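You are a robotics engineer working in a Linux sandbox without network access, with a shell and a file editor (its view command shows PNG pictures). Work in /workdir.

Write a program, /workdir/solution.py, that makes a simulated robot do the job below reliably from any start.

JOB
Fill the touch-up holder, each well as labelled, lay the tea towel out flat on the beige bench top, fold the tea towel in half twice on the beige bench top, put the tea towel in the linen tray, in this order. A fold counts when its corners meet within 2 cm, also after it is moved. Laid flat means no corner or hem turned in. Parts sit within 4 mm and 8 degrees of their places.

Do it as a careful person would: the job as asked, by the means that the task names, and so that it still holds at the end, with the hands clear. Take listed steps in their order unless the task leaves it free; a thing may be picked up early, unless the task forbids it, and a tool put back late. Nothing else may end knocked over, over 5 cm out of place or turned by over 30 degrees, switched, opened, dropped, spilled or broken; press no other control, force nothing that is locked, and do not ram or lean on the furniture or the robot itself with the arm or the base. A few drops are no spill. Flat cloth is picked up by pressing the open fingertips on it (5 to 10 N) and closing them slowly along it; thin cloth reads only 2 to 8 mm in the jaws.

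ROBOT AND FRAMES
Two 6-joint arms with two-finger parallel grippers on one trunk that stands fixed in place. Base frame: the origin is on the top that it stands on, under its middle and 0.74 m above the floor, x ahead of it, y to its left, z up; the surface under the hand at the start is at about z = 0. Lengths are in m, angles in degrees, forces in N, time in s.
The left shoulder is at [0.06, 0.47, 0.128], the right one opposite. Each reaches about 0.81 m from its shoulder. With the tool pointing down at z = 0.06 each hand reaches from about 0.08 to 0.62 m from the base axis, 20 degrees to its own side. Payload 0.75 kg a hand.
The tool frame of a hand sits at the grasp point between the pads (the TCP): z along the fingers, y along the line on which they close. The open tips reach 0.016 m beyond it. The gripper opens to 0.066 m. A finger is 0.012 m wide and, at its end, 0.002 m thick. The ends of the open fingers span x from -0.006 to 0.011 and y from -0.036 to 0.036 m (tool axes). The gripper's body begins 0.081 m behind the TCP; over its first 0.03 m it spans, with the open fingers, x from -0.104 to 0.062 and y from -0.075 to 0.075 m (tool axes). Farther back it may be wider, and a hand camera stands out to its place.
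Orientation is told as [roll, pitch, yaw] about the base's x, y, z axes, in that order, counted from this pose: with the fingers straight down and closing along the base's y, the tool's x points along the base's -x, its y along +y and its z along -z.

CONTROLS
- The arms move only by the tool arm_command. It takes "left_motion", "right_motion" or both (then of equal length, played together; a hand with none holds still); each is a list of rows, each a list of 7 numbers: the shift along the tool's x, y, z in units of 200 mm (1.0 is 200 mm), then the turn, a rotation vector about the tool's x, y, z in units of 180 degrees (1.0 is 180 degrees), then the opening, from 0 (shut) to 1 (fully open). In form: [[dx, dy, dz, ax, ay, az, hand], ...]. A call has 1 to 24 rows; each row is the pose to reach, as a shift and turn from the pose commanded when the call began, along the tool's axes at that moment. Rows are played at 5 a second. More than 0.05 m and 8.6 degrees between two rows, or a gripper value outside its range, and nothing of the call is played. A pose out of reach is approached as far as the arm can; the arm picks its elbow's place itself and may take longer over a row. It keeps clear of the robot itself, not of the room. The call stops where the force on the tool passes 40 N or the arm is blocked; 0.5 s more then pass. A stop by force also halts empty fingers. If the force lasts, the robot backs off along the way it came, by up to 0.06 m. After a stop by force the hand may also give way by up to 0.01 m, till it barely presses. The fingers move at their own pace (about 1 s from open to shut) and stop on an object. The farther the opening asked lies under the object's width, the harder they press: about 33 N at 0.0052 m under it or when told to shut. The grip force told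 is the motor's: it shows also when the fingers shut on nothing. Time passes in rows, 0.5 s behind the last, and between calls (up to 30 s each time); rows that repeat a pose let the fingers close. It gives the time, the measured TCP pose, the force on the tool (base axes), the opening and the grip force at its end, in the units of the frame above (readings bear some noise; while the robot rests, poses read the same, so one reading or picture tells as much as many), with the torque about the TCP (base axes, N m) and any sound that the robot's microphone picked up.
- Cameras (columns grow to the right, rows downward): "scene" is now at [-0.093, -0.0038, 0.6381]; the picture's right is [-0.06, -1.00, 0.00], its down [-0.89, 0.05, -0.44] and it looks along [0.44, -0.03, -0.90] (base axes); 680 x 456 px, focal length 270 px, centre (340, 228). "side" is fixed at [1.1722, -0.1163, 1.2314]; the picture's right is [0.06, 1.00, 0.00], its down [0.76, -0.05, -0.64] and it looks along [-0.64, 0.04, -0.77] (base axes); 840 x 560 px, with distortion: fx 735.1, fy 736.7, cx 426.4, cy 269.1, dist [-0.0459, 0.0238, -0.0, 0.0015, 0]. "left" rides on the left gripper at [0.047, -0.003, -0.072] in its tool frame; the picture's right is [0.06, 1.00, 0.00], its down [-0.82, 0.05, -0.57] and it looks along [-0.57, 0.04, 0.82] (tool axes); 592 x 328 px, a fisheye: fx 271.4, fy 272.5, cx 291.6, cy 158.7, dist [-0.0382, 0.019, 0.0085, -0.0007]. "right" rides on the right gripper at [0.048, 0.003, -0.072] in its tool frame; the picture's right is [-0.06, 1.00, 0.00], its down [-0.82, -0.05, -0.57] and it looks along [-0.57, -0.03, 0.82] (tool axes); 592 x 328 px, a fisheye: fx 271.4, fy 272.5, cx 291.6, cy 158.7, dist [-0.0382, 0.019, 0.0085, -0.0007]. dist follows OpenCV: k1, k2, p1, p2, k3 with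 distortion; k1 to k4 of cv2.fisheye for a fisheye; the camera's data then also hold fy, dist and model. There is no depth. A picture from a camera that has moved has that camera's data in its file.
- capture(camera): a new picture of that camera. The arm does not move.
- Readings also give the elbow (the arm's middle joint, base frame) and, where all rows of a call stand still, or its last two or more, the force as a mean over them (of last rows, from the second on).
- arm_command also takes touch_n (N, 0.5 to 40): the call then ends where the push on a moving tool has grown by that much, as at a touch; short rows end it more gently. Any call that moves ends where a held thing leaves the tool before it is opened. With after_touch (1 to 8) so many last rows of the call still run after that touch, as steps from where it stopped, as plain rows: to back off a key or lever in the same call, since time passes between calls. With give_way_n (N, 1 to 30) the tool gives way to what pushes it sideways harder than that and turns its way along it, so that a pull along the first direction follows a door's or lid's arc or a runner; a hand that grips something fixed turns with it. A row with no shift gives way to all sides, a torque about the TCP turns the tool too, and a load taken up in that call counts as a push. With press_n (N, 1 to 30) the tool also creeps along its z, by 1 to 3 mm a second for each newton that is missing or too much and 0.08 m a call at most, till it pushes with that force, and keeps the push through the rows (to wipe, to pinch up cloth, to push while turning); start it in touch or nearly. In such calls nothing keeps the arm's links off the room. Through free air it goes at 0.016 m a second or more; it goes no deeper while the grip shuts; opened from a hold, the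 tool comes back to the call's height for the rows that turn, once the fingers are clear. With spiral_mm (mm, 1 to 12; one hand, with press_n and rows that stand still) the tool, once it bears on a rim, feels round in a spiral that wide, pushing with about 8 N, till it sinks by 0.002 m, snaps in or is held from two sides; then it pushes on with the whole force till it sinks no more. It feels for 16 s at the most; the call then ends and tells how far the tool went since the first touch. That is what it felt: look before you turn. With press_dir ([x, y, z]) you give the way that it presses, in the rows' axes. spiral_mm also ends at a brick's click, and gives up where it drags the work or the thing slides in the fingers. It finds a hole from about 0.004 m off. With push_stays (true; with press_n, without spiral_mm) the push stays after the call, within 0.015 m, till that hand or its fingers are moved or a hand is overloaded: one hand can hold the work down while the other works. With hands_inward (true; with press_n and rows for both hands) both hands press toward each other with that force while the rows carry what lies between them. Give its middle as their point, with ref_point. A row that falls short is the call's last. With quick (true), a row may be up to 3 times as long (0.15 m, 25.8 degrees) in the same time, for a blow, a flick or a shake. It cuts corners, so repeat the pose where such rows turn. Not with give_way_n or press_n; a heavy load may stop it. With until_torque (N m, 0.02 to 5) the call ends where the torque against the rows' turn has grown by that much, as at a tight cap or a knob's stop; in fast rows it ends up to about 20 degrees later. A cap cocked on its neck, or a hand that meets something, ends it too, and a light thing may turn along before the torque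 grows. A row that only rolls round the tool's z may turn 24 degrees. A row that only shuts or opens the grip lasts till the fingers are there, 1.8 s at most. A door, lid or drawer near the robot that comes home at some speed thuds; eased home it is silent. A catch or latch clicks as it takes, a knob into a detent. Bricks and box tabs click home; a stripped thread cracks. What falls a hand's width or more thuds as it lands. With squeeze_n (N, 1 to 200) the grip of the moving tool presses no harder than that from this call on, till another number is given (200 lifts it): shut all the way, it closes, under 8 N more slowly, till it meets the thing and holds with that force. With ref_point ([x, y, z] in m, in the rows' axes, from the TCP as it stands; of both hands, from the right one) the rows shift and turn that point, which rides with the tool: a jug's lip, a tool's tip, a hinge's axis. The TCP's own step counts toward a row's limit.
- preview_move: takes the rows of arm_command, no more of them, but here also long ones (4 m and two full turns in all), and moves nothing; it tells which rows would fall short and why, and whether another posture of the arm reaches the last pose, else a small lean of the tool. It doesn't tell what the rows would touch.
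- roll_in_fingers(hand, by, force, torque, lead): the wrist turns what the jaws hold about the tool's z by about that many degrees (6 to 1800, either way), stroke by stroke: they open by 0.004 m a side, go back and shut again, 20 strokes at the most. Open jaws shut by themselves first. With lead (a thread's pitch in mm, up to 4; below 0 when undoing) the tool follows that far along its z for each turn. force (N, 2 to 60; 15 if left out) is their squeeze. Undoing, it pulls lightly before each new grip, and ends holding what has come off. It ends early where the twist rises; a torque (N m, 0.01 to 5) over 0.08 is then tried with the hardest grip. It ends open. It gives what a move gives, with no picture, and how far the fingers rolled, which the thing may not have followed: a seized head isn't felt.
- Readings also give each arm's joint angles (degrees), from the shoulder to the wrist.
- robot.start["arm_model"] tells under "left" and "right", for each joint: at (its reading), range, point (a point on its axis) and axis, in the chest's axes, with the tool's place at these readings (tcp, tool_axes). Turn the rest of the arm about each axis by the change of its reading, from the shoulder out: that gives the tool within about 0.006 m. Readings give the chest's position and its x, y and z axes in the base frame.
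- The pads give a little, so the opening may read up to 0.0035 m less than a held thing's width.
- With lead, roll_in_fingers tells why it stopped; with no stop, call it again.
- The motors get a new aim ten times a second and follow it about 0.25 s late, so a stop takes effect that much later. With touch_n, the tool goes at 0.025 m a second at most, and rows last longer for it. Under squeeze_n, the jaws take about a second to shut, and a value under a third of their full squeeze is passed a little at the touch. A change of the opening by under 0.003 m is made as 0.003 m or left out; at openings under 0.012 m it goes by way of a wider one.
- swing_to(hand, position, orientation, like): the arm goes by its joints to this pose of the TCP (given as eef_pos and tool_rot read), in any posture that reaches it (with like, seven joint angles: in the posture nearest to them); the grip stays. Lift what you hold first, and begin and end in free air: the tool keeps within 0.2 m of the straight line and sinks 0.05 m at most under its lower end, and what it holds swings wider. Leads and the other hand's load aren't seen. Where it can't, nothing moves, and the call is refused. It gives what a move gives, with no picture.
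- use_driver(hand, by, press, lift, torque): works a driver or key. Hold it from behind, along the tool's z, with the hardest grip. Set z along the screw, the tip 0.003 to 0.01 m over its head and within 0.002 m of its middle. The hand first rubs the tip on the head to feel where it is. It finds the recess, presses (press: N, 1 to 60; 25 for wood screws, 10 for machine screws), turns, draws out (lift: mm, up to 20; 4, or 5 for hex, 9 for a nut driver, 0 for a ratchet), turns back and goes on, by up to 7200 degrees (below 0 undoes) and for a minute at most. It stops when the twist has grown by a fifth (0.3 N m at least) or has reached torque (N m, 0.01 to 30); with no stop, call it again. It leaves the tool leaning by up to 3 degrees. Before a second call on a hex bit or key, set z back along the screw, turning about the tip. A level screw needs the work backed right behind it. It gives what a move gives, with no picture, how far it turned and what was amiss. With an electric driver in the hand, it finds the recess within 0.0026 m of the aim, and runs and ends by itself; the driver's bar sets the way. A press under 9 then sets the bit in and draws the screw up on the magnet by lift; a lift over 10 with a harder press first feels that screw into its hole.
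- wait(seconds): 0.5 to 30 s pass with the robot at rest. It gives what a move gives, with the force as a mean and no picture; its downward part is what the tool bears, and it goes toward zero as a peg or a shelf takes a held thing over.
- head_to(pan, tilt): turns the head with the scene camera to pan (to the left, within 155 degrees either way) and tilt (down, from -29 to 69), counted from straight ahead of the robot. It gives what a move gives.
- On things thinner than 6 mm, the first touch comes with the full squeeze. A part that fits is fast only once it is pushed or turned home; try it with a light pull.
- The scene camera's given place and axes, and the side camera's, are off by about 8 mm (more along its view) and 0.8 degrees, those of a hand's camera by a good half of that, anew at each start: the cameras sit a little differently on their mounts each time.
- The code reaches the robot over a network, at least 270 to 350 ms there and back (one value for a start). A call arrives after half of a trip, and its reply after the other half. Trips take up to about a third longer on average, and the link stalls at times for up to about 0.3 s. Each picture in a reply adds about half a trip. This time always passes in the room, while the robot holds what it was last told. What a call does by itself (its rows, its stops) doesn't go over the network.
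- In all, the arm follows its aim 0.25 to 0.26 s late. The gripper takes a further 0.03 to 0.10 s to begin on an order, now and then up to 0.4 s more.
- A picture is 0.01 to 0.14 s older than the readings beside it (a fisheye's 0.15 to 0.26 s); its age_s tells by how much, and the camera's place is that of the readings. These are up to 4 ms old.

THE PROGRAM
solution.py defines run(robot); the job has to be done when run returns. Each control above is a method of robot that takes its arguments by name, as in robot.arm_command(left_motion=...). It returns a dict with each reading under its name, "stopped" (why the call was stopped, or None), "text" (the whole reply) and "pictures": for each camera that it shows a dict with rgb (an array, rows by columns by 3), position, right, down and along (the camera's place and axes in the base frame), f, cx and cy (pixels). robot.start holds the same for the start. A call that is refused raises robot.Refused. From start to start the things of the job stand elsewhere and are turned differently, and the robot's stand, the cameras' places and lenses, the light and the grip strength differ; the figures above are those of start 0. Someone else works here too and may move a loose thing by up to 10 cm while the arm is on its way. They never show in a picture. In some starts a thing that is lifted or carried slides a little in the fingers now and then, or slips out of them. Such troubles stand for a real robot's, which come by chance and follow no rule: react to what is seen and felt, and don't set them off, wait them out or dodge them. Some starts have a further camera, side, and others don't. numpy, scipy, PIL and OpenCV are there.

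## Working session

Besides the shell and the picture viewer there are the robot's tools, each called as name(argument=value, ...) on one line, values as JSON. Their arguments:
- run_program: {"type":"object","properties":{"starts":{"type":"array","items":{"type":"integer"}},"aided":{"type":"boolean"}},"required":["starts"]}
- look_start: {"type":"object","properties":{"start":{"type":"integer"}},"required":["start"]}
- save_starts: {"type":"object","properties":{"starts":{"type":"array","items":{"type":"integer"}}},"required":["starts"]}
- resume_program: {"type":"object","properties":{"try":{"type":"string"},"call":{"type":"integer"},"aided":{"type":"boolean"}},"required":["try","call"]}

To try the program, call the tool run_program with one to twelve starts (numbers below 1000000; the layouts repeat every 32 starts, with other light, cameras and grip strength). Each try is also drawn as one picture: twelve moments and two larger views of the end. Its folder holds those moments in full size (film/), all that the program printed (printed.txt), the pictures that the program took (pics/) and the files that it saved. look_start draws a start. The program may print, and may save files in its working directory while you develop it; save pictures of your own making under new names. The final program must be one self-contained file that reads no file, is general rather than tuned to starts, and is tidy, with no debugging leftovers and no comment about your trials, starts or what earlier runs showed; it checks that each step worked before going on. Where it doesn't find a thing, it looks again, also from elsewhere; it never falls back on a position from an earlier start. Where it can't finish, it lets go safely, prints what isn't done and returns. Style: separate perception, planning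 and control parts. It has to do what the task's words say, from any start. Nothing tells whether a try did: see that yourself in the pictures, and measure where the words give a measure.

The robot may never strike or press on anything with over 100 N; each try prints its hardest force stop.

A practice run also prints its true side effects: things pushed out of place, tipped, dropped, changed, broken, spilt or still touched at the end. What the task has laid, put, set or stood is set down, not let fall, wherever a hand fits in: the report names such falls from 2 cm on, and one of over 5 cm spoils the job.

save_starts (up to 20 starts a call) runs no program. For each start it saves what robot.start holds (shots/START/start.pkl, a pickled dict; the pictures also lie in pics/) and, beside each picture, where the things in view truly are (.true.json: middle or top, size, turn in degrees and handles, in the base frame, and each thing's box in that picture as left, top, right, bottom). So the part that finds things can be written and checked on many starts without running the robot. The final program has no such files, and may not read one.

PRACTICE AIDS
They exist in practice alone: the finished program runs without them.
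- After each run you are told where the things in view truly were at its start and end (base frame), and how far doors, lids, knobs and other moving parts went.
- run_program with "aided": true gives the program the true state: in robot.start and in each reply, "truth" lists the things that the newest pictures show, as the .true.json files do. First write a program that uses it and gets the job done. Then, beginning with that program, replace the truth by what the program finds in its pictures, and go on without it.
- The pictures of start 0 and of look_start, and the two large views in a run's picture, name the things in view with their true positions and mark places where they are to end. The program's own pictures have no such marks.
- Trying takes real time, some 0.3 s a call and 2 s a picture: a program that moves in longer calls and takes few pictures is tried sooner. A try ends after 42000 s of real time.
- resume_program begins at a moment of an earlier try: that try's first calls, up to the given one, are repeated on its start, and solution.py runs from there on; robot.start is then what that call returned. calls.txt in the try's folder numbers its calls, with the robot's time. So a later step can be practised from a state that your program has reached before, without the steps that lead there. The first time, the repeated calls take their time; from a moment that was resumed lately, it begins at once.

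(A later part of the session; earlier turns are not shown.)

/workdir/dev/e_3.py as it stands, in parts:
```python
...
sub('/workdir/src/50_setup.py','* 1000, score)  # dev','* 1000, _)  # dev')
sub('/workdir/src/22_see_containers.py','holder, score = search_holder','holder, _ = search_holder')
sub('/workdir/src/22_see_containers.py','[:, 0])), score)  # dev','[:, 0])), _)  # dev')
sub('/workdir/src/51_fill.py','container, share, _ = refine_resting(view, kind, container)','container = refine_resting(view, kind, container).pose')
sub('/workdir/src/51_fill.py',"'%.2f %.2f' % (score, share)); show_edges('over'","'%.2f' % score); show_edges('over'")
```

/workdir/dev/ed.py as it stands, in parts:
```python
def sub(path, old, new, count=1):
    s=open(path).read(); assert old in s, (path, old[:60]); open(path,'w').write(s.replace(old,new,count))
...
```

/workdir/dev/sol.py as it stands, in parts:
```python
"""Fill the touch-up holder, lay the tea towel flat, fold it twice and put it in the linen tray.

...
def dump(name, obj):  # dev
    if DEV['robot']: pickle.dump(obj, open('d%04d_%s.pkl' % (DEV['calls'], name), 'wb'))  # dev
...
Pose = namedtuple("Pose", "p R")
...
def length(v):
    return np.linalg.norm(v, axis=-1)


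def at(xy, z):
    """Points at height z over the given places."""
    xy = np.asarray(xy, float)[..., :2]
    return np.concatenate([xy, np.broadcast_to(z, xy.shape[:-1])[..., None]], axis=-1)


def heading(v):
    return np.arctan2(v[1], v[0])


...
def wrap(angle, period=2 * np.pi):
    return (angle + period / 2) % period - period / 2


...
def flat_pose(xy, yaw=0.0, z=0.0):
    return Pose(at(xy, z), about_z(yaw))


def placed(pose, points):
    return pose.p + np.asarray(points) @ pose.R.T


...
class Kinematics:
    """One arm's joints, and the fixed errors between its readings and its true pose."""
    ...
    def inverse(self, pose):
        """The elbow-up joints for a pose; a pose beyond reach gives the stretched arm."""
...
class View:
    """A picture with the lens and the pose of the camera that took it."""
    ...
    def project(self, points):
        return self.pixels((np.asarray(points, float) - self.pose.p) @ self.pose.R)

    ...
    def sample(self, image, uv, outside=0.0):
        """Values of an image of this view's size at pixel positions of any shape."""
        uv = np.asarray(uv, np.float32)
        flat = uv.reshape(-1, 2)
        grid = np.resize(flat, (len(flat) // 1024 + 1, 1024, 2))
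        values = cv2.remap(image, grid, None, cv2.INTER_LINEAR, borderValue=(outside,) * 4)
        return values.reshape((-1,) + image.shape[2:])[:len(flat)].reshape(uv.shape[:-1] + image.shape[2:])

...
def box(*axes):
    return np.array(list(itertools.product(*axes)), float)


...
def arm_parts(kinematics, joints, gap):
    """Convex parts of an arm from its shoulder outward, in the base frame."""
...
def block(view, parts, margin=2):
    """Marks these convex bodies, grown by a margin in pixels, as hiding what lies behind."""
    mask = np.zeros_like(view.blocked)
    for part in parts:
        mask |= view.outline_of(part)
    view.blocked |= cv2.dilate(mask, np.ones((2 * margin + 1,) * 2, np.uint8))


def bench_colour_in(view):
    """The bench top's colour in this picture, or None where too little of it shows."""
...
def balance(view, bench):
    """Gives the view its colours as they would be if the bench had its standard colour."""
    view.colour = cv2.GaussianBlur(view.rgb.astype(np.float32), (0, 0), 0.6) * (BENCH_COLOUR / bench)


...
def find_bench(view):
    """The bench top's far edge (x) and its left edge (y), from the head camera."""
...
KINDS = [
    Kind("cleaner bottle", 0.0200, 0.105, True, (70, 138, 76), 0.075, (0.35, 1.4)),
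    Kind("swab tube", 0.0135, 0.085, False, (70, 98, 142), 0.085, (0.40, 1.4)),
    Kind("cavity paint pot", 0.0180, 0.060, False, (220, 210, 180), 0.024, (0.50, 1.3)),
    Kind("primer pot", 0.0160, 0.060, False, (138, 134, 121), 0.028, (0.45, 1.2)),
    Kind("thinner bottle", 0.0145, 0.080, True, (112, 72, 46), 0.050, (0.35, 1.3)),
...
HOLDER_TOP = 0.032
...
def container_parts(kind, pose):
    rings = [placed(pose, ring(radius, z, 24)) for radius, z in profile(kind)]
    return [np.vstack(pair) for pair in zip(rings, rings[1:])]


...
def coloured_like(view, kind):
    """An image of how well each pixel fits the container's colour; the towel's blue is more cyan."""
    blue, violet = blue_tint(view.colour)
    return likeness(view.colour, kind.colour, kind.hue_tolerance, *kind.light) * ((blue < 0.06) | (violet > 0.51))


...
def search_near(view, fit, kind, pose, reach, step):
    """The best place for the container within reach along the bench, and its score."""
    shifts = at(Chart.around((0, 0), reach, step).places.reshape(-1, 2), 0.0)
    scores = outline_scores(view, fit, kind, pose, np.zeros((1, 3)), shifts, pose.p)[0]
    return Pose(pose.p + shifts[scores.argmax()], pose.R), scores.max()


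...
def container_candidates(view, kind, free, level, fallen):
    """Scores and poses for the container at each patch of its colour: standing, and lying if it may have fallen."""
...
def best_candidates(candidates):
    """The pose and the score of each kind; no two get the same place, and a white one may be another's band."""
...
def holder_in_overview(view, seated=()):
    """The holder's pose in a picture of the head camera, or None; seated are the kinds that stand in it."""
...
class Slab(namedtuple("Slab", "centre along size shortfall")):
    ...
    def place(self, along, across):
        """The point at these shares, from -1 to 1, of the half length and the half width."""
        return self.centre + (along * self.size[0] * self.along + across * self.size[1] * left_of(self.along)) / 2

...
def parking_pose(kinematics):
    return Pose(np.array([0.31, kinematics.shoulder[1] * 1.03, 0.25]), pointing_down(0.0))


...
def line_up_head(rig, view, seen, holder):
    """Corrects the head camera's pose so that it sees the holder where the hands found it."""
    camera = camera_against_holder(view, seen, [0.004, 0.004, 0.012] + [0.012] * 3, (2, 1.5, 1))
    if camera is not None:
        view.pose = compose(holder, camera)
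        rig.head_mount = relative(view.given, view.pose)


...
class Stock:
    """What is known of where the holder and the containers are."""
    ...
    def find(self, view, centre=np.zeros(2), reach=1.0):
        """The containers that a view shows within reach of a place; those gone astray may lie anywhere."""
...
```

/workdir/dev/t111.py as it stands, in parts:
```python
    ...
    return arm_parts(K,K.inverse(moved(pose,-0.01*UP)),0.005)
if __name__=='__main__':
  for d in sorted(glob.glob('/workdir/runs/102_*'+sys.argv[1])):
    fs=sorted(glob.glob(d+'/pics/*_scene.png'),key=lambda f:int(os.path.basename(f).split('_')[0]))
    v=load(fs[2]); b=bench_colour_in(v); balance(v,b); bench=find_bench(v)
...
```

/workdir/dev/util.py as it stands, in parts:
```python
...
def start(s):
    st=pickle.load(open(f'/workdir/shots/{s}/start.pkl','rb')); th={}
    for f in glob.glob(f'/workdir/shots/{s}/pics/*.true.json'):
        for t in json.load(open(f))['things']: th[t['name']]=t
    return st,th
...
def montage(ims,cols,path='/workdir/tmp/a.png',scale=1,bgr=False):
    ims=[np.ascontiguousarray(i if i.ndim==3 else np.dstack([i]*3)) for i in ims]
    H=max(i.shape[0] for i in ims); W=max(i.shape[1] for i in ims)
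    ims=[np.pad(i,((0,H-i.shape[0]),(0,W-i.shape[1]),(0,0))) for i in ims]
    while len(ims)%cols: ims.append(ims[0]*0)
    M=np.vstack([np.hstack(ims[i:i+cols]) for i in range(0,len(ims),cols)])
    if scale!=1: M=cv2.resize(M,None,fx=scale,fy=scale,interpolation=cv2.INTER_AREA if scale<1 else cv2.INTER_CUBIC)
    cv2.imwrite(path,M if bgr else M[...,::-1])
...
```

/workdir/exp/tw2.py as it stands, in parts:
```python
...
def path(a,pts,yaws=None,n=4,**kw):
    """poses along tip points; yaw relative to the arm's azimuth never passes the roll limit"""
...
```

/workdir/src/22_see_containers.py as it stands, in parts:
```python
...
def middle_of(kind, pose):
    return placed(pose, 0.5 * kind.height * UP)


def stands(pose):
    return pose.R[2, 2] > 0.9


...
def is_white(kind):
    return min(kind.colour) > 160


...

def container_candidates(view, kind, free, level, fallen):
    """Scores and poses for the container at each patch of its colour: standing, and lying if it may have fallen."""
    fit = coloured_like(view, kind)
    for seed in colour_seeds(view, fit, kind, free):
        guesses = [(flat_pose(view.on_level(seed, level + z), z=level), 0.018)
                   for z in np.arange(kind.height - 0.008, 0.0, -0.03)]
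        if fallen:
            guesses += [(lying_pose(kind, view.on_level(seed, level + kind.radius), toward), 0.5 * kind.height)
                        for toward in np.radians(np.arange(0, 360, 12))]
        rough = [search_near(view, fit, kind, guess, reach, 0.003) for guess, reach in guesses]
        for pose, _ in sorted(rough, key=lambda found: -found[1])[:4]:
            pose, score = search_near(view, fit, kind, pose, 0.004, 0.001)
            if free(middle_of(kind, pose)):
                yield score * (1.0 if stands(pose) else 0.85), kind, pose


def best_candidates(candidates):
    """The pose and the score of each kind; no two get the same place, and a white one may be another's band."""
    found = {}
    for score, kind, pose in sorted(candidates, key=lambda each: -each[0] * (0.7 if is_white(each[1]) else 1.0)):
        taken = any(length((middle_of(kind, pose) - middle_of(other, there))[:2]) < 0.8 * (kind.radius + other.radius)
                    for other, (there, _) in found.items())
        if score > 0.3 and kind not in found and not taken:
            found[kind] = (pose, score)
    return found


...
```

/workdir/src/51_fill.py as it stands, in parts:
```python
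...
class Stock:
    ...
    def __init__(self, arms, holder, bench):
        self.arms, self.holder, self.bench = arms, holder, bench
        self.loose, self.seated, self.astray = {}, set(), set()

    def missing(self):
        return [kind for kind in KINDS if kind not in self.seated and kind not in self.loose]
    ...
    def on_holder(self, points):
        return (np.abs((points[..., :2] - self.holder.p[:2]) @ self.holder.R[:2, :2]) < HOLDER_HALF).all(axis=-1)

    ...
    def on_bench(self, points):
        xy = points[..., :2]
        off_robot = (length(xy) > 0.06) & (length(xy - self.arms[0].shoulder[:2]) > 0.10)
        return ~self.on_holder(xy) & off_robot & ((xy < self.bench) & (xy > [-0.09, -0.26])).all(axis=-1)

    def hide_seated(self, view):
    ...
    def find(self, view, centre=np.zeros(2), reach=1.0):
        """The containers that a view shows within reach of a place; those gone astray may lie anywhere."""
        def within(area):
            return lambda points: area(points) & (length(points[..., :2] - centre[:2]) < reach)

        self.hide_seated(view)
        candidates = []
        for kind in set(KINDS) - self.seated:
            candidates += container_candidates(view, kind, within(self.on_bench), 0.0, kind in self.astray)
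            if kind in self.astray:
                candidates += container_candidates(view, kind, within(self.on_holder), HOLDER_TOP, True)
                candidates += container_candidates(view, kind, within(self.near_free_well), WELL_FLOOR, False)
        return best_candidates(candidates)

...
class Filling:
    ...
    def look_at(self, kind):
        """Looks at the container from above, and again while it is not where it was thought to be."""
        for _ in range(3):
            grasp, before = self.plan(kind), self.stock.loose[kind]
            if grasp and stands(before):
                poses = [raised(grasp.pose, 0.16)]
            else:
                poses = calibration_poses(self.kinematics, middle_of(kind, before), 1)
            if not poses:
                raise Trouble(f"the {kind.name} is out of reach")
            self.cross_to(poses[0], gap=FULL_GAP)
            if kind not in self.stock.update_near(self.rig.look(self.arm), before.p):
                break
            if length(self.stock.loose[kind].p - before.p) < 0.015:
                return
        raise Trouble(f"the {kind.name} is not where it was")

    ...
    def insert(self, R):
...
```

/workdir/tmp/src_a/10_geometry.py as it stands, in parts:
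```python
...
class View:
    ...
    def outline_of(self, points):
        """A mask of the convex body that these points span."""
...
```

```bash
cd /workdir && grep -n "KINDS = " -B3 -A16 src/*.py | cut -d- -f3- ; grep -n "def holder_seen_from" -A8 src/*.py | cut -d- -f3-; grep -n "def parking_pose" -A6 src/*.py | cut -d- -f3-; cat > dev/t112.py <<'EOF'
from util import *
import os, sol
sol.log=lambda *a,**k:None
def load(f):
    d=json.load(open(f.replace('.png','.json'))); d['rgb']=cv2.imread(f)[...,::-1].copy()
    return View(d)
KS=[Kinematics('left'),Kinematics('right')]
PARK=[p for k in KS for p in arm_parts(k,k.inverse(parking_pose(k)),0.066)]
def prepared(f,th):
    v=load(f); block(v,PARK); balance(v,bench_colour_in(v))
    seen=holder_in_overview(v); h=th['touch-up holder']
    yaw=heading(seen.R[:,0]); yaw+=wrap(np.radians(h['yaw'])-yaw,np.pi/2)
    holder=flat_pose(np.array(h['centre'][:2]),yaw)
    class R: pass
    line_up_head(R,v,seen,holder)
    return v,Stock(KS,holder,find_bench(v))
def scenes(d): return sorted(glob.glob(d+'/pics/*_scene.png'),key=lambda f:int(os.path.basename(f).split('_')[0]))
if __name__=='__main__':
  for d in sorted(glob.glob('/workdir/runs/102_*')):
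    s=int(d[-3:]); _,th=start(s)
    v,stock=prepared(scenes(d)[3],th)
    found=stock.find(v)
    print(s,stock.bench,end=' ')
    for k in KINDS:
        t=np.array(th[k.name]['centre'][:2])
        if k not in found: print('\n   MISSING',k.name,end=' '); continue
        p,sc=found[k]
        print('%.2f'%sc,end=' ')
        if length(p.p[:2]-t)>0.012:
            print('\n   WRONG',k.name,p.p,t,[(round(a,2),c.p[:2].round(3)) for a,_,c in sorted(container_candidates(v,k,stock.on_bench,0.0,False),key=lambda c:-c[0])[:8]],'at truth %.2f'%search_near(v,coloured_like(v,k),k,flat_pose(t),0.006,0.001)[1])
    print()
EOF
cd dev && python3 t112.py
```

```text
Kind = namedtuple("Kind", "name radius height bottle colour hue_tolerance light")

# In the order of the holder's wells, row by row; each well's label has its container's colour.
src/21_see_holder.py:10:KINDS = [
    Kind("cleaner bottle", 0.0200, 0.105, True, (70, 138, 76), 0.075, (0.35, 1.4)),
    Kind("swab tube", 0.0135, 0.085, False, (70, 98, 142), 0.085, (0.40, 1.4)),
    Kind("cavity paint pot", 0.0180, 0.060, False, (220, 210, 180), 0.024, (0.50, 1.3)),
    Kind("primer pot", 0.0160, 0.060, False, (138, 134, 121), 0.028, (0.45, 1.2)),
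    Kind("thinner bottle", 0.0145, 0.080, True, (112, 72, 46), 0.050, (0.35, 1.3)),
    Kind("polish jar", 0.0190, 0.055, False, (212, 170, 54), 0.070, (0.35, 1.3)),
    Kind("grease pot", 0.0125, 0.055, False, (172, 62, 50), 0.075, (0.35, 1.3)),
    Kind("brush tube", 0.0115, 0.085, False, (208, 114, 48), 0.065, (0.45, 1.3)),
    Kind("sanding paste pot", 0.0170, 0.056, False, (122, 70, 140), 0.090, (0.35, 1.3)),
]
HOLDER_HALF = np.array([0.094, 0.090])
HOLDER_TOP = 0.032
WELL_FLOOR = 0.006
WELL_PLAY = 0.0007
LABEL_HALF = np.array([0.00575, 0.0253])
WELLS = {kind: np.array([-0.005 + 0.061 * (i // 3 - 1), 0.060 * (i % 3 - 1)]) for i, kind in enumerate(KINDS)}
src/21_see_holder.py:117:def holder_seen_from(view, camera):
    """The holder's pose on the bench, given the view's camera in the holder's frame."""
    R = view.pose.R @ camera.R.T
    top = view.pose.p + R @ (HOLDER_TOP * UP - camera.p)
    return flat_pose(view.on_level(view.project(top), HOLDER_TOP), heading(R[:, 0]))


Sighting = namedtuple("Sighting", "kinematics read joints mount camera")
JOINT_SPREAD = np.radians([1.0, 1.0, 1.0, 2.5, 1.5, 1.5])
src/30_plan.py:12:def parking_pose(kinematics):
    return Pose(np.array([0.31, kinematics.shoulder[1] * 1.03, 0.25]), pointing_down(0.0))


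def looking_at(point, R, distance):
    """The tool pose from which the hand camera sees a point ahead of the fingertips."""
    return Pose(point - R @ (CAMERA_PLACE + distance * CLEAR_SIGHT), R)
100 [0.56  0.684] 0.59 0.65 0.69 0.59 0.75 0.83 0.63 0.64 0.75 
101 [0.612 0.628] 0.51 0.52 0.52 0.49 0.64 0.55 0.64 0.68 0.63 
102 [0.564 0.58 ] 0.48 0.58 0.61 0.64 0.78 0.62 0.73 0.70 0.81 
103 [0.616 0.632] 0.67 0.58 0.77 0.67 0.64 0.84 0.80 0.82 0.83 
104 [0.564 0.584] 0.48 0.43 0.71 0.45 
   WRONG primer pot [-0.0615 -0.0209  0.    ] [0.285 0.392] [(0.45, array([-0.062, -0.021])), (0.42, array([0.128, 0.139])), (0.41, array([0.127, 0.138])), (0.4, array([-0.09 , -0.031])), (0.38, array([ 0.286, -0.121])), (0.38, array([0.286, 0.393])), (0.38, array([0.287, 0.393])), (0.32, array([ 0.295, -0.122]))] at truth 0.39
0.71 0.88 0.65 0.71 0.70 
105 [0.612 0.632] 0.56 0.58 0.73 0.63 0.69 0.86 0.70 0.77 0.67 
106 [0.616 0.632] 0.55 0.54 0.55 
   WRONG cavity paint pot [0.3945 0.1262 0.    ] [0.275 0.372] [(0.55, array([0.394, 0.126])), (0.54, array([0.266, 0.077])), (0.52, array([0.266, 0.078])), (0.5, array([0.402, 0.631])), (0.48, array([0.363, 0.117])), (0.45, array([0.276, 0.377])), (0.44, array([0.275, 0.378])), (0.28, array([0.604, 0.458]))] at truth 0.45
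0.58 0.70 0.84 0.60 0.68 0.64 
107 [0.612 0.636] 0.49 0.56 0.51 0.57 0.74 0.81 0.48 0.67 0.73 
108 [0.612 0.636] 0.62 0.52 0.67 0.58 0.81 0.76 0.74 0.68 0.65 
109 [0.612 0.636] 0.48 0.44 0.69 0.39 0.79 0.77 0.70 0.76 0.64 
110 [0.612 0.68 ] 0.63 0.67 0.66 0.61 0.84 0.88 0.49 0.85 0.75 
111 [0.612 0.636] 0.48 0.63 0.68 0.65 0.65 0.77 0.54 0.72 0.73 
```

```bash
cd /workdir && cat > dev/t113.py <<'EOF'
from t112 import *
for s in (100,104,106,109):
    a,b=start(s)[1],start(s%32)[1]
    print(s,max(length(np.array(a[k.name]['centre'])-b[k.name]['centre']) for k in KINDS),a['touch-up holder']['centre'],b['touch-up holder']['centre'])
best={}
for d in sorted(glob.glob('/workdir/runs/*_start*')):
    fs=[f for f in scenes(d) if 4<=int(os.path.basename(f).split('_')[0])<=7]
    if fs: best[int(d.split('start')[-1])]=fs[0]
print(len(best),sorted(best))
pickle.dump(best,open('/workdir/tmp/first_scenes.pkl','wb'))
ims=[]
for s,name in ((104,'primer pot'),(106,'cavity paint pot'),(109,'primer pot')):
    _,th=start(s); v,stock=prepared(scenes(f'/workdir/runs/102_start{s}')[3],th); k=KN[name]
    fit=coloured_like(v,k)
    ims+= [np.clip(v.colour,0,255).astype(np.uint8)[100:400,60:420],(fit*255).astype(np.uint8)[100:400,60:420]]
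montage([ims[i] for i in (0,2,4,1,3,5)],3,scale=1.8)
EOF
cd dev && python3 t113.py
```

```text
100 0.0 [0.425, 0.32, 0.016] [0.425, 0.32, 0.016]
104 0.0 [0.425, 0.22, 0.016] [0.425, 0.22, 0.016]
106 0.0 [0.475, 0.27, 0.016] [0.475, 0.27, 0.016]
109 0.0010000000000000009 [0.475, 0.27, 0.016] [0.475, 0.27, 0.016]
80 [0, 1, 2, 3, 4, 7, 8, 9, 10, 11, 20, 22, 32, 33, 34, 35, 36, 37, 38, 39, 40, 41, 42, 43, 44, 45, 46, 47, 48, 49, 50, 51, 52, 54, 57, 60, 61, 62, 63, 64, 65, 66, 67, 68, 69, 70, 71, 72, 73, 74, 75, 76, 77, 78, 79, 80, 81, 82, 83, 84, 85, 86, 87, 88, 89, 90, 91, 92, 100, 101, 102, 103, 104, 105, 106, 107, 108, 109, 110, 111]
```

View /workdir/tmp/a.png

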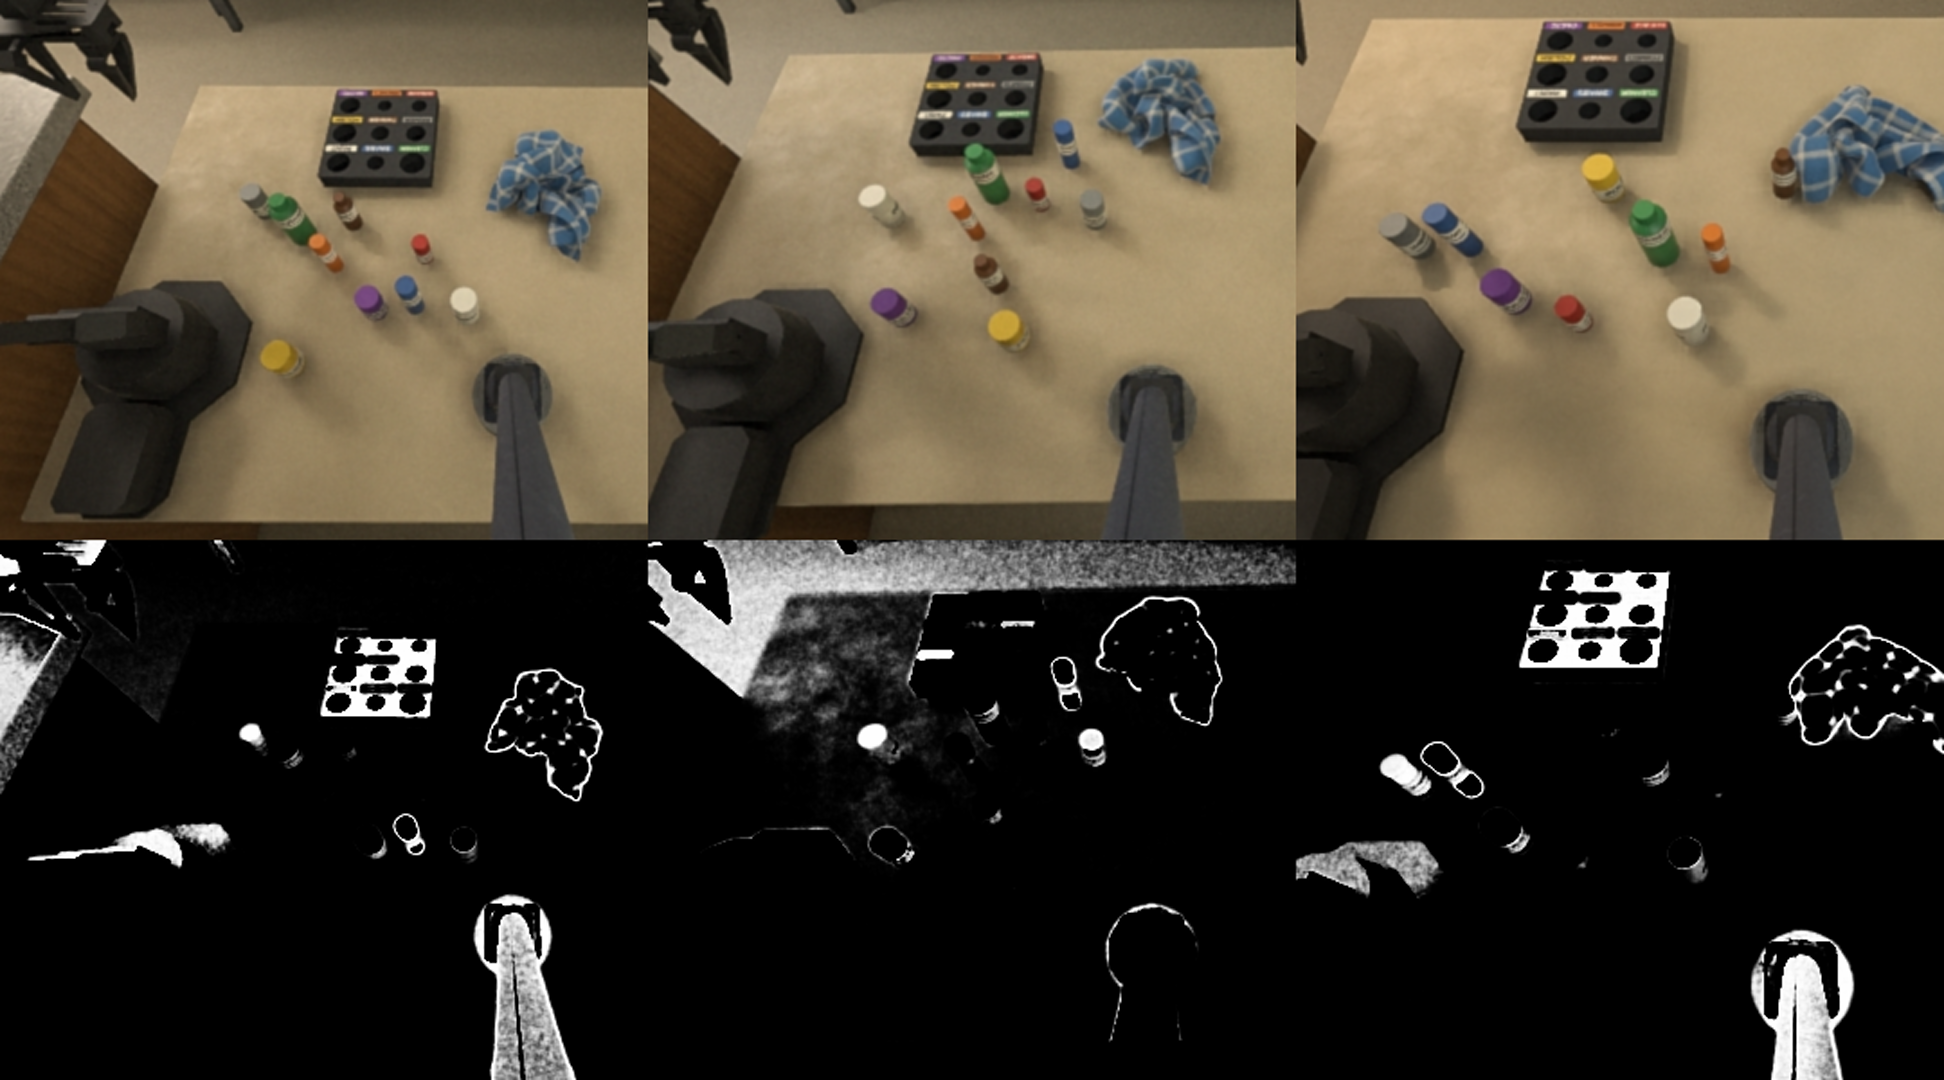

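```bash
cd /workdir && grep -n "class View" -A95 src/10_geometry.py | cut -d- -f2- | sed -n 1,110p; grep -n "class Obstacles" -A40 src/30_plan.py | cut -d- -f2-; cat dev/ed.py; cat > dev/t114.py <<'EOF'
from t112 import *
from multiprocessing import Pool
def cap_fill(view,fit,kind,pose):
    face=(view.outline_of(container_parts(kind,pose)[-1])>0)&(view.blocked==0)
    return fit[face].mean() if face.any() else 1.0
def one(item):
    s,f=item; _,th=start(s%32)
    try: v,stock=prepared(f,th)
    except Exception as e: return s,None
    out=[]
    for k in KINDS:
        fit=coloured_like(v,k); t=np.array(th[k.name]['centre'][:2])
        for a,_,p in container_candidates(v,k,stock.on_bench,0.0,False):
            out.append((k.name,a,cap_fill(v,fit,k,p),tuple(p),length(p.p[:2]-t)))
    return s,out
if __name__=='__main__':
    cv2.setNumThreads(1)
    res=dict(Pool(2).map(one,pickle.load(open('/workdir/tmp/first_scenes.pkl','rb')).items()))
    pickle.dump(res,open('/workdir/tmp/cands.pkl','wb'))
    print([s for s in res if res[s] is None])
EOF
cd dev && time OMP_NUM_THREADS=1 python3 t114.py
```

```text
199:class View:
    """A picture with the lens and the pose of the camera that took it."""

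    def __init__(self, picture):
        self.rgb = np.asarray(picture["rgb"])
        u, _, v = np.linalg.svd(np.array([picture["right"], picture["down"], picture["along"]], float).T)
        self.given = self.pose = Pose(np.array(picture["position"], float), u @ v)
        self.focal = np.array([picture["f"], picture.get("fy", picture["f"])], float)
        self.centre = np.array([picture["cx"], picture["cy"]], float)
        self.fisheye = np.array(picture["dist"], float) if picture.get("model") == "fisheye" else None
        self.blocked = np.zeros(self.rgb.shape[:2], np.uint8)
        if self.fisheye is not None:
            rows, cols = np.indices(self.blocked.shape)
            self.blocked[np.hypot(cols - self.centre[0], rows - self.centre[1]) > 0.48 * self.rgb.shape[1]] = 1

    def _bend(self, angle):
        return 1 + np.polyval(np.append(self.fisheye[::-1], 0.0), angle ** 2)

    def pixels(self, local):
        if self.fisheye is None:
            return local[..., :2] / np.maximum(local[..., 2:], 1e-3) * self.focal + self.centre
        radius = np.maximum(length(local[..., :2]), 1e-9)
        angle = np.minimum(np.arctan2(radius, local[..., 2]), 1.5)
        return local[..., :2] * (angle * self._bend(angle) / radius)[..., None] * self.focal + self.centre

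    def project(self, points):
        return self.pixels((np.asarray(points, float) - self.pose.p) @ self.pose.R)

    def local_rays(self, uv):
        m = (np.asarray(uv, float) - self.centre) / self.focal
        if self.fisheye is None:
            return unit(at(m, 1.0))
        angle = bent = np.maximum(length(m), 1e-9)
        for _ in range(8):
            angle = bent / self._bend(angle)
        return at(m * (np.sin(angle) / bent)[..., None], np.cos(angle))

    def rays(self, uv):
        return self.local_rays(uv) @ self.pose.R.T

    def on_level(self, uv, z):
        """Where the rays through these pixels meet the level plane at height z."""
        rays = self.rays(uv)
        return self.pose.p + rays * ((z - self.pose.p[2]) / np.minimum(rays[..., 2], -1e-3))[..., None]

    def sample(self, image, uv, outside=0.0):
        """Values of an image of this view's size at pixel positions of any shape."""
        uv = np.asarray(uv, np.float32)
        flat = uv.reshape(-1, 2)
        grid = np.resize(flat, (len(flat) // 1024 + 1, 1024, 2))
        values = cv2.remap(image, grid, None, cv2.INTER_LINEAR, borderValue=(outside,) * 4)
        return values.reshape((-1,) + image.shape[2:])[:len(flat)].reshape(uv.shape[:-1] + image.shape[2:])

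    def sees(self, uv):
        return self.sample(self.blocked.astype(np.float32), uv, outside=1.0) < 0.01

    def outline_of(self, points):
        """A mask of the convex body that these points span."""
        mask = np.zeros_like(self.blocked)
        points = np.asarray(points, float).reshape(-1, 3)
        points = points[(points - self.pose.p) @ self.pose.R[:, 2] > 0.005]
        if len(points) > 2:
            hull = cv2.convexHull(np.round(np.clip(self.project(points), -2000, 2000) * 8).astype(np.int32))
            cv2.fillConvexPoly(mask, hull, 1, shift=3)
        return mask
64:class Obstacles:
    """Upright columns and the holder, which a hand has to keep clear of."""

    def __init__(self, arms, holder, containers):
        self.holder = holder
        columns = [(0.0, 0.0, POST_RADIUS, 1.0), (0.0, 0.0, 0.06, 0.06)]
        for kinematics in arms:
            columns += [(*kinematics.shoulder[:2], *size) for size in ((FOOT_RADIUS, 0.09), (0.06, 0.18))]
        for kind, pose in containers.items():
            if stands(pose):
                columns += [(*pose.p[:2], radius, pose.p[2] + z + 0.002) for radius, z in profile(kind)[3::2]]
            else:
                along = placed(pose, np.linspace(0.1, 0.9, 5)[:, None] * kind.height * UP)
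                columns += [(x, y, kind.radius + 0.003, z + kind.radius) for x, y, z in along]
        self.columns = np.array(columns)

    def clearance(self, points):
        """The least distance of the points from any obstacle; below zero where they are inside one."""
        def distance(aside, above):
            return np.hypot(np.maximum(aside, 0), np.maximum(above, 0)) + np.minimum(np.maximum(aside, above), 0)

        columns = self.columns[length(self.columns[:, :2] - points[:, :2].mean(axis=0)) < 0.32]
        gaps = distance(length(points[:, None, :2] - columns[:, :2]) - columns[:, 2], points[:, 2:] - columns[:, 3])
        local = (points - self.holder.p) @ self.holder.R
        from_holder = distance((np.abs(local[:, :2]) - HOLDER_HALF).max(axis=1), local[:, 2] - HOLDER_TOP + 0.008)
        return min(gaps.min(initial=1.0), from_holder.min())


Grasp = namedtuple("Grasp", "pose gap clearance cost")
PAD_MIDDLE = np.array([0.003, 0.0, 0.0])
ENOUGH_CLEARANCE = 0.012
YAWS = np.radians(np.arange(-160, 161, 10))


def grip_height(kind):
    """As low as the well allows for a short container, and on the body for a bottle."""
    return max(0.047, kind.height - (0.042 if kind.bottle else 0.020))


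def best_hand_pose(kinematics, obstacles, options, gap):
    """Of poses with their costs, the reachable one that leaves the hand the most room for its cost."""
def sub(path, old, new, count=1):
    s=open(path).read(); assert old in s, (path, old[:60]); open(path,'w').write(s.replace(old,new,count))
def cut(path, start, end, new):
    s=open(path).read(); i=s.index(start); j=s.index(end,i); open(path,'w').write(s[:i]+new+s[j:])
SEE,PLAN,CTL,CLOTH,JOB=['/workdir/src/'+n for n in ('23_see_towel.py','31_plan_towel.py','40_control.py','41_control_cloth.py','52_towel.py')]
[]
real	1m16.188s
user	2m26.723s
sys	0m2.830s
```

```bash
cd /workdir/dev && cat > t115.py <<'EOF'
from t112 import *
res=pickle.load(open('/workdir/tmp/cands.pkl','rb'))
for k in KINDS:
    T=[max((c for c in o if c[0]==k.name and c[4]<0.012),key=lambda c:c[1],default=(0,0,0)) for o in res.values()]
    print('%-18s true score min %.2f p5 %.2f  fill min %.2f p5 %.2f med %.2f'%(k.name,min(t[1] for t in T),np.percentile([t[1] for t in T],5),min(t[2] for t in T),np.percentile([t[2] for t in T],5),np.median([t[2] for t in T])),[s for s,t in zip(res,T) if t[1]<0.36 or t[2]<0.45])
for name,f in (('now',lambda a,b:a),('fill',lambda a,b:a*min(b/0.6,1)),('mix',lambda a,b:np.sqrt(a*b))):
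    bad=[]
    for s,o in res.items():
        found=best_candidates([(f(c[1],c[2]),KN[c[0]],Pose(*c[3])) for c in o]); th=start(s%32)[1]
        for k in KINDS:
            if k not in found or found[k][1]<=0.35: bad.append((s,k.name[:6],'missing'))
            elif length(found[k][0].p[:2]-th[k.name]['centre'][:2])>0.012: bad.append((s,k.name[:6],found[k][0].p[:2].round(2).tolist(),round(float(length(found[k][0].p[:2]-th[k.name]['centre'][:2])),3)))
    print(name,len(bad),bad)
EOF
python3 t115.py
```

```text
cleaner bottle     true score min 0.48 p5 0.48  fill min 0.57 p5 0.62 med 0.83 []
swab tube          true score min 0.39 p5 0.44  fill min 0.36 p5 0.56 med 0.71 [54, 60]
cavity paint pot   true score min 0.00 p5 0.46  fill min 0.00 p5 0.77 med 0.84 [39]
primer pot         true score min 0.39 p5 0.49  fill min 0.65 p5 0.68 med 0.77 []
thinner bottle     true score min 0.47 p5 0.64  fill min 0.34 p5 0.43 med 0.70 [7, 37, 69, 73, 86, 101]
polish jar         true score min 0.55 p5 0.69  fill min 0.59 p5 0.69 med 0.86 []
grease pot         true score min 0.42 p5 0.46  fill min 0.26 p5 0.31 med 0.70 [0, 1, 2, 22, 34, 43, 54, 46, 64, 66, 75, 78, 86, 107, 110]
brush tube         true score min 0.59 p5 0.66  fill min 0.40 p5 0.50 med 0.72 [76, 100]
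sanding paste pot  true score min 0.61 p5 0.63  fill min 0.66 p5 0.74 med 0.82 []
now 10 [(39, 'cavity', [0.09, 0.16], 0.012), (43, 'cavity', [0.4, 0.47], 0.033), (42, 'cavity', [0.4, 0.63], 0.284), (72, 'swab t', 'missing'), (72, 'primer', [0.13, 0.14], 0.298), (74, 'cavity', [0.39, 0.12], 0.274), (104, 'swab t', 'missing'), (104, 'primer', [0.13, 0.14], 0.296), (106, 'cavity', [0.39, 0.13], 0.273), (107, 'primer', [0.29, 0.04], 0.235)]
fill 20 [(0, 'grease', 'missing'), (1, 'grease', 'missing'), (2, 'grease', 'missing'), (22, 'grease', 'missing'), (7, 'thinne', 'missing'), (34, 'grease', 'missing'), (37, 'thinne', 'missing'), (39, 'cavity', [0.09, 0.16], 0.012), (54, 'swab t', 'missing'), (54, 'grease', 'missing'), (42, 'cavity', [0.4, 0.63], 0.284), (46, 'grease', 'missing'), (60, 'swab t', 'missing'), (64, 'grease', 'missing'), (66, 'grease', 'missing'), (78, 'grease', 'missing'), (86, 'grease', 'missing'), (104, 'primer', [-0.06, -0.02], 0.539), (106, 'cavity', [0.4, 0.62], 0.279), (110, 'grease', 'missing')]
mix 7 [(39, 'cavity', [0.4, 0.62], 0.569), (54, 'grease', 'missing'), (42, 'cavity', [0.4, 0.63], 0.284), (48, 'cavity', [0.4, 0.63], 0.376), (76, 'cavity', [0.41, 0.63], 0.584), (104, 'primer', [-0.06, -0.02], 0.539), (106, 'cavity', [0.4, 0.62], 0.279)]
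```

```bash
cd /workdir && cat > /tmp/e.py <<'EOF'
import sys; sys.path.insert(0,'/workdir/dev')
from ed import *
C='/workdir/src/22_see_containers.py'; F='/workdir/src/51_fill.py'
sub(C,'''def container_candidates(view, kind, free, level, fallen):''','''def solidity(view, fit, kind, pose):
    """From 0 to 1, how well a white or grey cap is filled with its colour; the rims of blue things look grey too."""
    cap = (view.outline_of(container_parts(kind, pose)[-1]) > 0) & (view.blocked == 0)
    return min(fit[cap].mean() / 0.6, 1.0) if np.ptp(kind.colour) < 50 and cap.any() else 1.0


def container_candidates(view, kind, free, level, fallen):''')
sub(C,'''yield score * (1.0 if stands(pose) else 0.85), kind, pose''','''yield score * solidity(view, fit, kind, pose) * (1.0 if stands(pose) else 0.85), kind, pose''')
sub(C,'''def best_candidates(candidates):
    """The pose and the score of each kind; no two get the same place, and a white one may be another's band."""
    found = {}
    for score, kind, pose in sorted(candidates, key=lambda each: -each[0] * (0.7 if is_white(each[1]) else 1.0)):
''','''def best_candidates(candidates, vain_looks):
    """The pose and the score of each kind; no two get the same place.

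    A white one may be another's band and ranks lower, as does a place where a kind was looked for in vain.
    """
    def rank(candidate):
        score, kind, pose = candidate
        looks = sum(length(middle_of(kind, pose) - place) < 0.02 for place in vain_looks[kind])
        return -score * 0.7 ** (is_white(kind) + looks)

    found = {}
    for score, kind, pose in sorted(candidates, key=rank):
''')
sub(F,'''        self.loose, self.seated, self.astray = {}, set(), set()
''','''        self.loose, self.seated, self.astray = {}, set(), set()
        self.vain_looks = defaultdict(list)
''')
sub(F,'''        off_robot = (length(xy) > 0.06) & (length(xy - self.arms[0].shoulder[:2]) > 0.10)
        return ~self.on_holder(xy) & off_robot & ((xy < self.bench) & (xy > [-0.09, -0.26])).all(axis=-1)
''','''        off_post = length(np.maximum(xy, [0.0, -np.inf])) > 0.06
        off_foot = length(xy - self.arms[0].shoulder[:2]) > 0.10
        inside = ((xy < self.bench - 0.015) & (xy > [-0.09, -0.26])).all(axis=-1)
        return inside & off_post & off_foot & ~self.on_holder(xy)
''')
sub(F,'return best_candidates(candidates)','return best_candidates(candidates, self.vain_looks)')
sub(F,'''before.p):
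                break
''','''before.p):
                self.stock.vain_looks[kind].append(middle_of(kind, before))
                break
''')
EOF
python3 /tmp/e.py && python3 build.py lib && cat > dev/t116.py <<'EOF'
from t112 import *
from multiprocessing import Pool
def one(item):
    s,f=item; _,th=start(s%32); v,stock=prepared(f,th); out=[]
    for astray in (set(),{KN['primer pot'],KN['cavity paint pot']}):
        stock.astray=astray; found=stock.find(v)
        for k in KINDS:
            if k not in found or found[k][1]<=0.35: out.append((s,len(astray),k.name,'missing'))
            elif length(found[k][0].p[:2]-th[k.name]['centre'][:2])>0.014 or not stands(found[k][0]): out.append((s,len(astray),k.name,found[k][0].p.round(3),stands(found[k][0]),round(found[k][1],2),th[k.name]['centre']))
    return out
if __name__=='__main__':
    cv2.setNumThreads(1)
    for o in Pool(2).map(one,pickle.load(open('/workdir/tmp/first_scenes.pkl','rb')).items()):
        for x in o: print(x)
EOF
cd dev && time OMP_NUM_THREADS=1 python3 t116.py; ls ../runs/*/d*_survey.pkl ../runs/*/*/d*_survey.pkl 2>/dev/null | wc -l
```

```text
built lib 3347 lines
(11, 2, 'cavity paint pot', array([0.364, 0.442, 0.018]), False, 0.44, [0.371, 0.443, 0.03])
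(22, 2, 'primer pot', array([0.451, 0.233, 0.048]), False, 0.52, [0.173, 0.235, 0.03])
(8, 2, 'primer pot', array([0.461, 0.128, 0.048]), False, 0.52, [0.285, 0.392, 0.03])
(32, 2, 'primer pot', array([0.449, 0.281, 0.048]), False, 0.59, [0.304, 0.379, 0.03])
(33, 2, 'primer pot', array([0.451, 0.227, 0.048]), False, 0.52, [0.376, 0.397, 0.03])
(34, 2, 'primer pot', array([0.451, 0.234, 0.048]), False, 0.56, [0.212, 0.27, 0.03])
(40, 2, 'primer pot', array([0.402, 0.184, 0.048]), False, 0.55, [0.285, 0.392, 0.03])
(43, 2, 'cavity paint pot', array([0.362, 0.443, 0.018]), False, 0.44, [0.371, 0.443, 0.03])
(54, 2, 'primer pot', array([0.449, 0.234, 0.048]), False, 0.53, [0.173, 0.235, 0.03])
(42, 2, 'cavity paint pot', array([0.264, 0.078, 0.   ]), True, 0.43, [0.275, 0.372, 0.03])
(42, 2, 'primer pot', array([0.451, 0.233, 0.048]), False, 0.53, [0.265, 0.078, 0.03])
(44, 2, 'primer pot', array([0.459, 0.282, 0.048]), False, 0.54, [0.297, 0.279, 0.03])
(45, 2, 'primer pot', array([0.45 , 0.234, 0.048]), False, 0.58, [0.228, 0.45, 0.03])
(48, 2, 'primer pot', array([0.517, 0.341, 0.048]), False, 0.53, [0.185, 0.229, 0.03])
(63, 2, 'primer pot', array([0.451, 0.234, 0.048]), False, 0.51, [0.216, 0.346, 0.03])
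(64, 2, 'primer pot', array([0.449, 0.329, 0.048]), False, 0.59, [0.304, 0.379, 0.03])
(65, 2, 'primer pot', array([0.451, 0.233, 0.048]), False, 0.58, [0.376, 0.397, 0.03])
(72, 2, 'primer pot', array([0.468, 0.295, 0.048]), False, 0.55, [0.285, 0.392, 0.03])
(75, 2, 'cavity paint pot', array([0.36 , 0.44 , 0.018]), False, 0.47, [0.371, 0.443, 0.03])
(76, 2, 'primer pot', array([0.458, 0.282, 0.048]), False, 0.57, [0.297, 0.279, 0.03])
(77, 2, 'primer pot', array([0.45 , 0.233, 0.048]), False, 0.56, [0.228, 0.45, 0.03])
(80, 2, 'primer pot', array([0.39 , 0.232, 0.048]), False, 0.58, [0.185, 0.229, 0.03])
(82, 2, 'primer pot', array([0.468, 0.292, 0.048]), False, 0.55, [0.249, 0.277, 0.03])
(85, 2, 'primer pot', array([0.389, 0.234, 0.048]), False, 0.58, [0.322, 0.346, 0.03])
(87, 2, 'primer pot', array([0.45 , 0.234, 0.048]), False, 0.54, [0.187, 0.37, 0.03])
(88, 2, 'cavity paint pot', array([0.284, 0.443, 0.018]), False, 0.44, [0.286, 0.458, 0.03])
(101, 2, 'cavity paint pot', 'missing')
(101, 2, 'primer pot', array([0.457, 0.282, 0.048]), False, 0.56, [0.161, 0.203, 0.03])
(102, 2, 'primer pot', array([0.343, 0.181, 0.016]), False, 0.61, [0.274, 0.161, 0.03])
(104, 2, 'primer pot', array([0.389, 0.19 , 0.048]), False, 0.56, [0.285, 0.392, 0.03])
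(106, 2, 'cavity paint pot', array([0.272, 0.357, 0.018]), False, 0.4, [0.275, 0.372, 0.03])
(107, 2, 'cavity paint pot', array([0.407, 0.478, 0.018]), False, 0.52, [0.371, 0.443, 0.03])
(109, 2, 'primer pot', array([0.448, 0.234, 0.048]), False, 0.51, [0.228, 0.45, 0.03])
1077
real	4m9.727s
user	8m7.984s
sys	0m2.256s
```

```bash
cd /workdir/dev && cat > t117.py <<'EOF'
from t112 import *
B=[]
for s,f in pickle.load(open('/workdir/tmp/first_scenes.pkl','rb')).items():
    _,th=start(s%32); v,stock=prepared(f,th)
    pts=placed(stock.holder,at(box((-0.066,-0.005,0.056),(-0.03,0.03)),HOLDER_TOP))
    p=np.array(th['primer pot']['centre'])+[0,0,0.03]
    B.append((v.sample(v.colour,v.project(pts)).sum(axis=1).max(),v.sample(v.colour,v.project(p[None])).sum()))
print(np.percentile(B,[0,5,50,95,100],axis=0).T.round())
n=0; L=[]
for f in sorted(glob.glob('/workdir/runs/*/d*_survey.pkl')):
    d=pickle.load(open(f,'rb'))
    if 'holder' not in d: continue
    if int(os.path.basename(f)[1:5])>60 or 'truth' in d and d['truth'] and any(d['truth'].get(k.name,{}).get('tilt',0)>30 for k in KINDS):
        L.append(f); print(f[14:],None if not d['truth'] else [(k.name,d['truth'][k.name]['centre'],d['truth'][k.name]['tilt']) for k in KINDS if d['truth'].get(k.name,{}).get('tilt',0)>30])
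pickle.dump(L,open('/workdir/tmp/resurveys.pkl','wb'))
EOF
python3 t117.py | cut -c1-200 | head -70
```

```text
[[175. 180. 187. 197. 203.]
 [314. 334. 386. 429. 464.]]
016_start3/d0100_survey.pkl []
016_start3/d0174_survey.pkl []
071_start10/d0116_survey.pkl []
071_start20/d0156_survey.pkl []
071_start20/d0165_survey.pkl []
071_start7/d0095_survey.pkl []
071_start9/d0219_survey.pkl []
073_start8/d0117_survey.pkl []
082_start37/d0073_survey.pkl []
082_start37/d0153_survey.pkl []
082_start41/d0123_survey.pkl [('cavity paint pot', [0.417, 0.321, 0.049], 80)]
082_start41/d0231_survey.pkl [('cavity paint pot', [0.417, 0.321, 0.049], 80)]
082_start41/d0235_survey.pkl [('cavity paint pot', [0.417, 0.321, 0.049], 80)]
082_start41/d0239_survey.pkl [('cavity paint pot', [0.417, 0.321, 0.049], 80)]
082_start41/d0243_survey.pkl [('cavity paint pot', [0.417, 0.321, 0.049], 80)]
082_start41/d0247_survey.pkl [('cavity paint pot', [0.417, 0.321, 0.049], 80)]
083_start41/d0014_survey.pkl [('cavity paint pot', [0.417, 0.321, 0.049], 80), ('brush tube', [0.268, 0.244, 0.012], 90)]
083_start41/d0039_survey.pkl [('cavity paint pot', [0.338, 0.459, 0.018], 90), ('brush tube', [0.268, 0.244, 0.012], 90)]
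083_start41/d0080_survey.pkl [('cavity paint pot', [0.337, 0.461, 0.018], 90), ('brush tube', [0.268, 0.244, 0.012], 90)]
083_start41/d0117_survey.pkl [('cavity paint pot', [0.337, 0.461, 0.018], 90)]
083_start41/d0207_survey.pkl [('cavity paint pot', [0.213, 0.215, 0.018], 90)]
083_start41/d0229_survey.pkl [('cavity paint pot', [0.215, 0.216, 0.03], 180)]
084_start37/d0133_survey.pkl []
084_start38/d0113_survey.pkl []
084_start54/d0094_survey.pkl []
088_start32/d0110_survey.pkl []
088_start33/d0091_survey.pkl []
088_start38/d0091_survey.pkl []
088_start41/d0137_survey.pkl []
088_start41/d0153_survey.pkl []
089_start42/d0130_survey.pkl []
089_start48/d0141_survey.pkl []
089_start50/d0108_survey.pkl []
089_start50/d0112_survey.pkl []
089_start50/d0217_survey.pkl []
098_start62/d0090_survey.pkl []
098_start63/d0195_survey.pkl [('swab tube', [0.474, 0.124, 0.014], 90)]
098_start63/d0202_survey.pkl [('swab tube', [0.474, 0.124, 0.014], 90)]
098_start63/d0228_survey.pkl [('swab tube', [0.474, 0.124, 0.014], 90)]
098_start63/d0232_survey.pkl [('swab tube', [0.474, 0.124, 0.014], 90)]
098_start63/d0234_survey.pkl [('swab tube', [0.474, 0.124, 0.014], 90)]
098_start63/d0238_survey.pkl [('swab tube', [0.474, 0.124, 0.014], 90)]
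098_start63/d0247_survey.pkl [('swab tube', [0.474, 0.124, 0.014], 90)]
098_start63/d0256_survey.pkl [('swab tube', [0.474, 0.124, 0.014], 90)]
098_start63/d0260_survey.pkl [('swab tube', [0.474, 0.124, 0.014], 90)]
098_start63/d0262_survey.pkl [('swab tube', [0.474, 0.124, 0.014], 90)]
098_start63/d0271_survey.pkl [('swab tube', [0.474, 0.124, 0.014], 90)]
098_start63/d0275_survey.pkl [('swab tube', [0.474, 0.124, 0.014], 90)]
098_start63/d0279_survey.pkl [('swab tube', [0.474, 0.124, 0.014], 90)]
098_start63/d0283_survey.pkl [('swab tube', [0.474, 0.124, 0.014], 90)]
098_start72/d0229_survey.pkl [('cleaner bottle', [0.2, 0.268, 0.02], 90)]
098_start72/d0233_survey.pkl [('cleaner bottle', [0.2, 0.268, 0.02], 90)]
098_start72/d0237_survey.pkl [('cleaner bottle', [0.2, 0.268, 0.02], 90)]
098_start72/d0241_survey.pkl [('cleaner bottle', [0.2, 0.268, 0.02], 90)]
098_start72/d0243_survey.pkl [('cleaner bottle', [0.2, 0.268, 0.02], 90)]
098_start72/d0247_survey.pkl [('cleaner bottle', [0.2, 0.268, 0.02], 90)]
098_start72/d0251_survey.pkl [('cleaner bottle', [0.2, 0.268, 0.02], 90)]
098_start72/d0255_survey.pkl [('cleaner bottle', [0.2, 0.268, 0.02], 90)]
098_start72/d0259_survey.pkl [('cleaner bottle', [0.2, 0.268, 0.02], 90)]
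098_start72/d0261_survey.pkl [('cleaner bottle', [0.2, 0.268, 0.02], 90)]
098_start72/d0265_survey.pkl [('cleaner bottle', [0.2, 0.268, 0.02], 90)]
098_start72/d0269_survey.pkl [('cleaner bottle', [0.2, 0.268, 0.02], 90)]
098_start72/d0273_survey.pkl [('cleaner bottle', [0.2, 0.268, 0.02], 90)]
098_start72/d0277_survey.pkl [('cleaner bottle', [0.2, 0.268, 0.02], 90)]
099_start63/d0127_survey.pkl [('primer pot', [0.159, 0.348, 0.016], 90)]
099_start63/d0133_survey.pkl [('primer pot', [0.159, 0.348, 0.016], 90)]
099_start63/d0140_survey.pkl [('primer pot', [0.159, 0.348, 0.016], 90)]
099_start63/d0216_survey.pkl [('swab tube', [0.223, 0.245, 0.014], 90), ('primer pot', [0.159, 0.348, 0.016], 90)]
```

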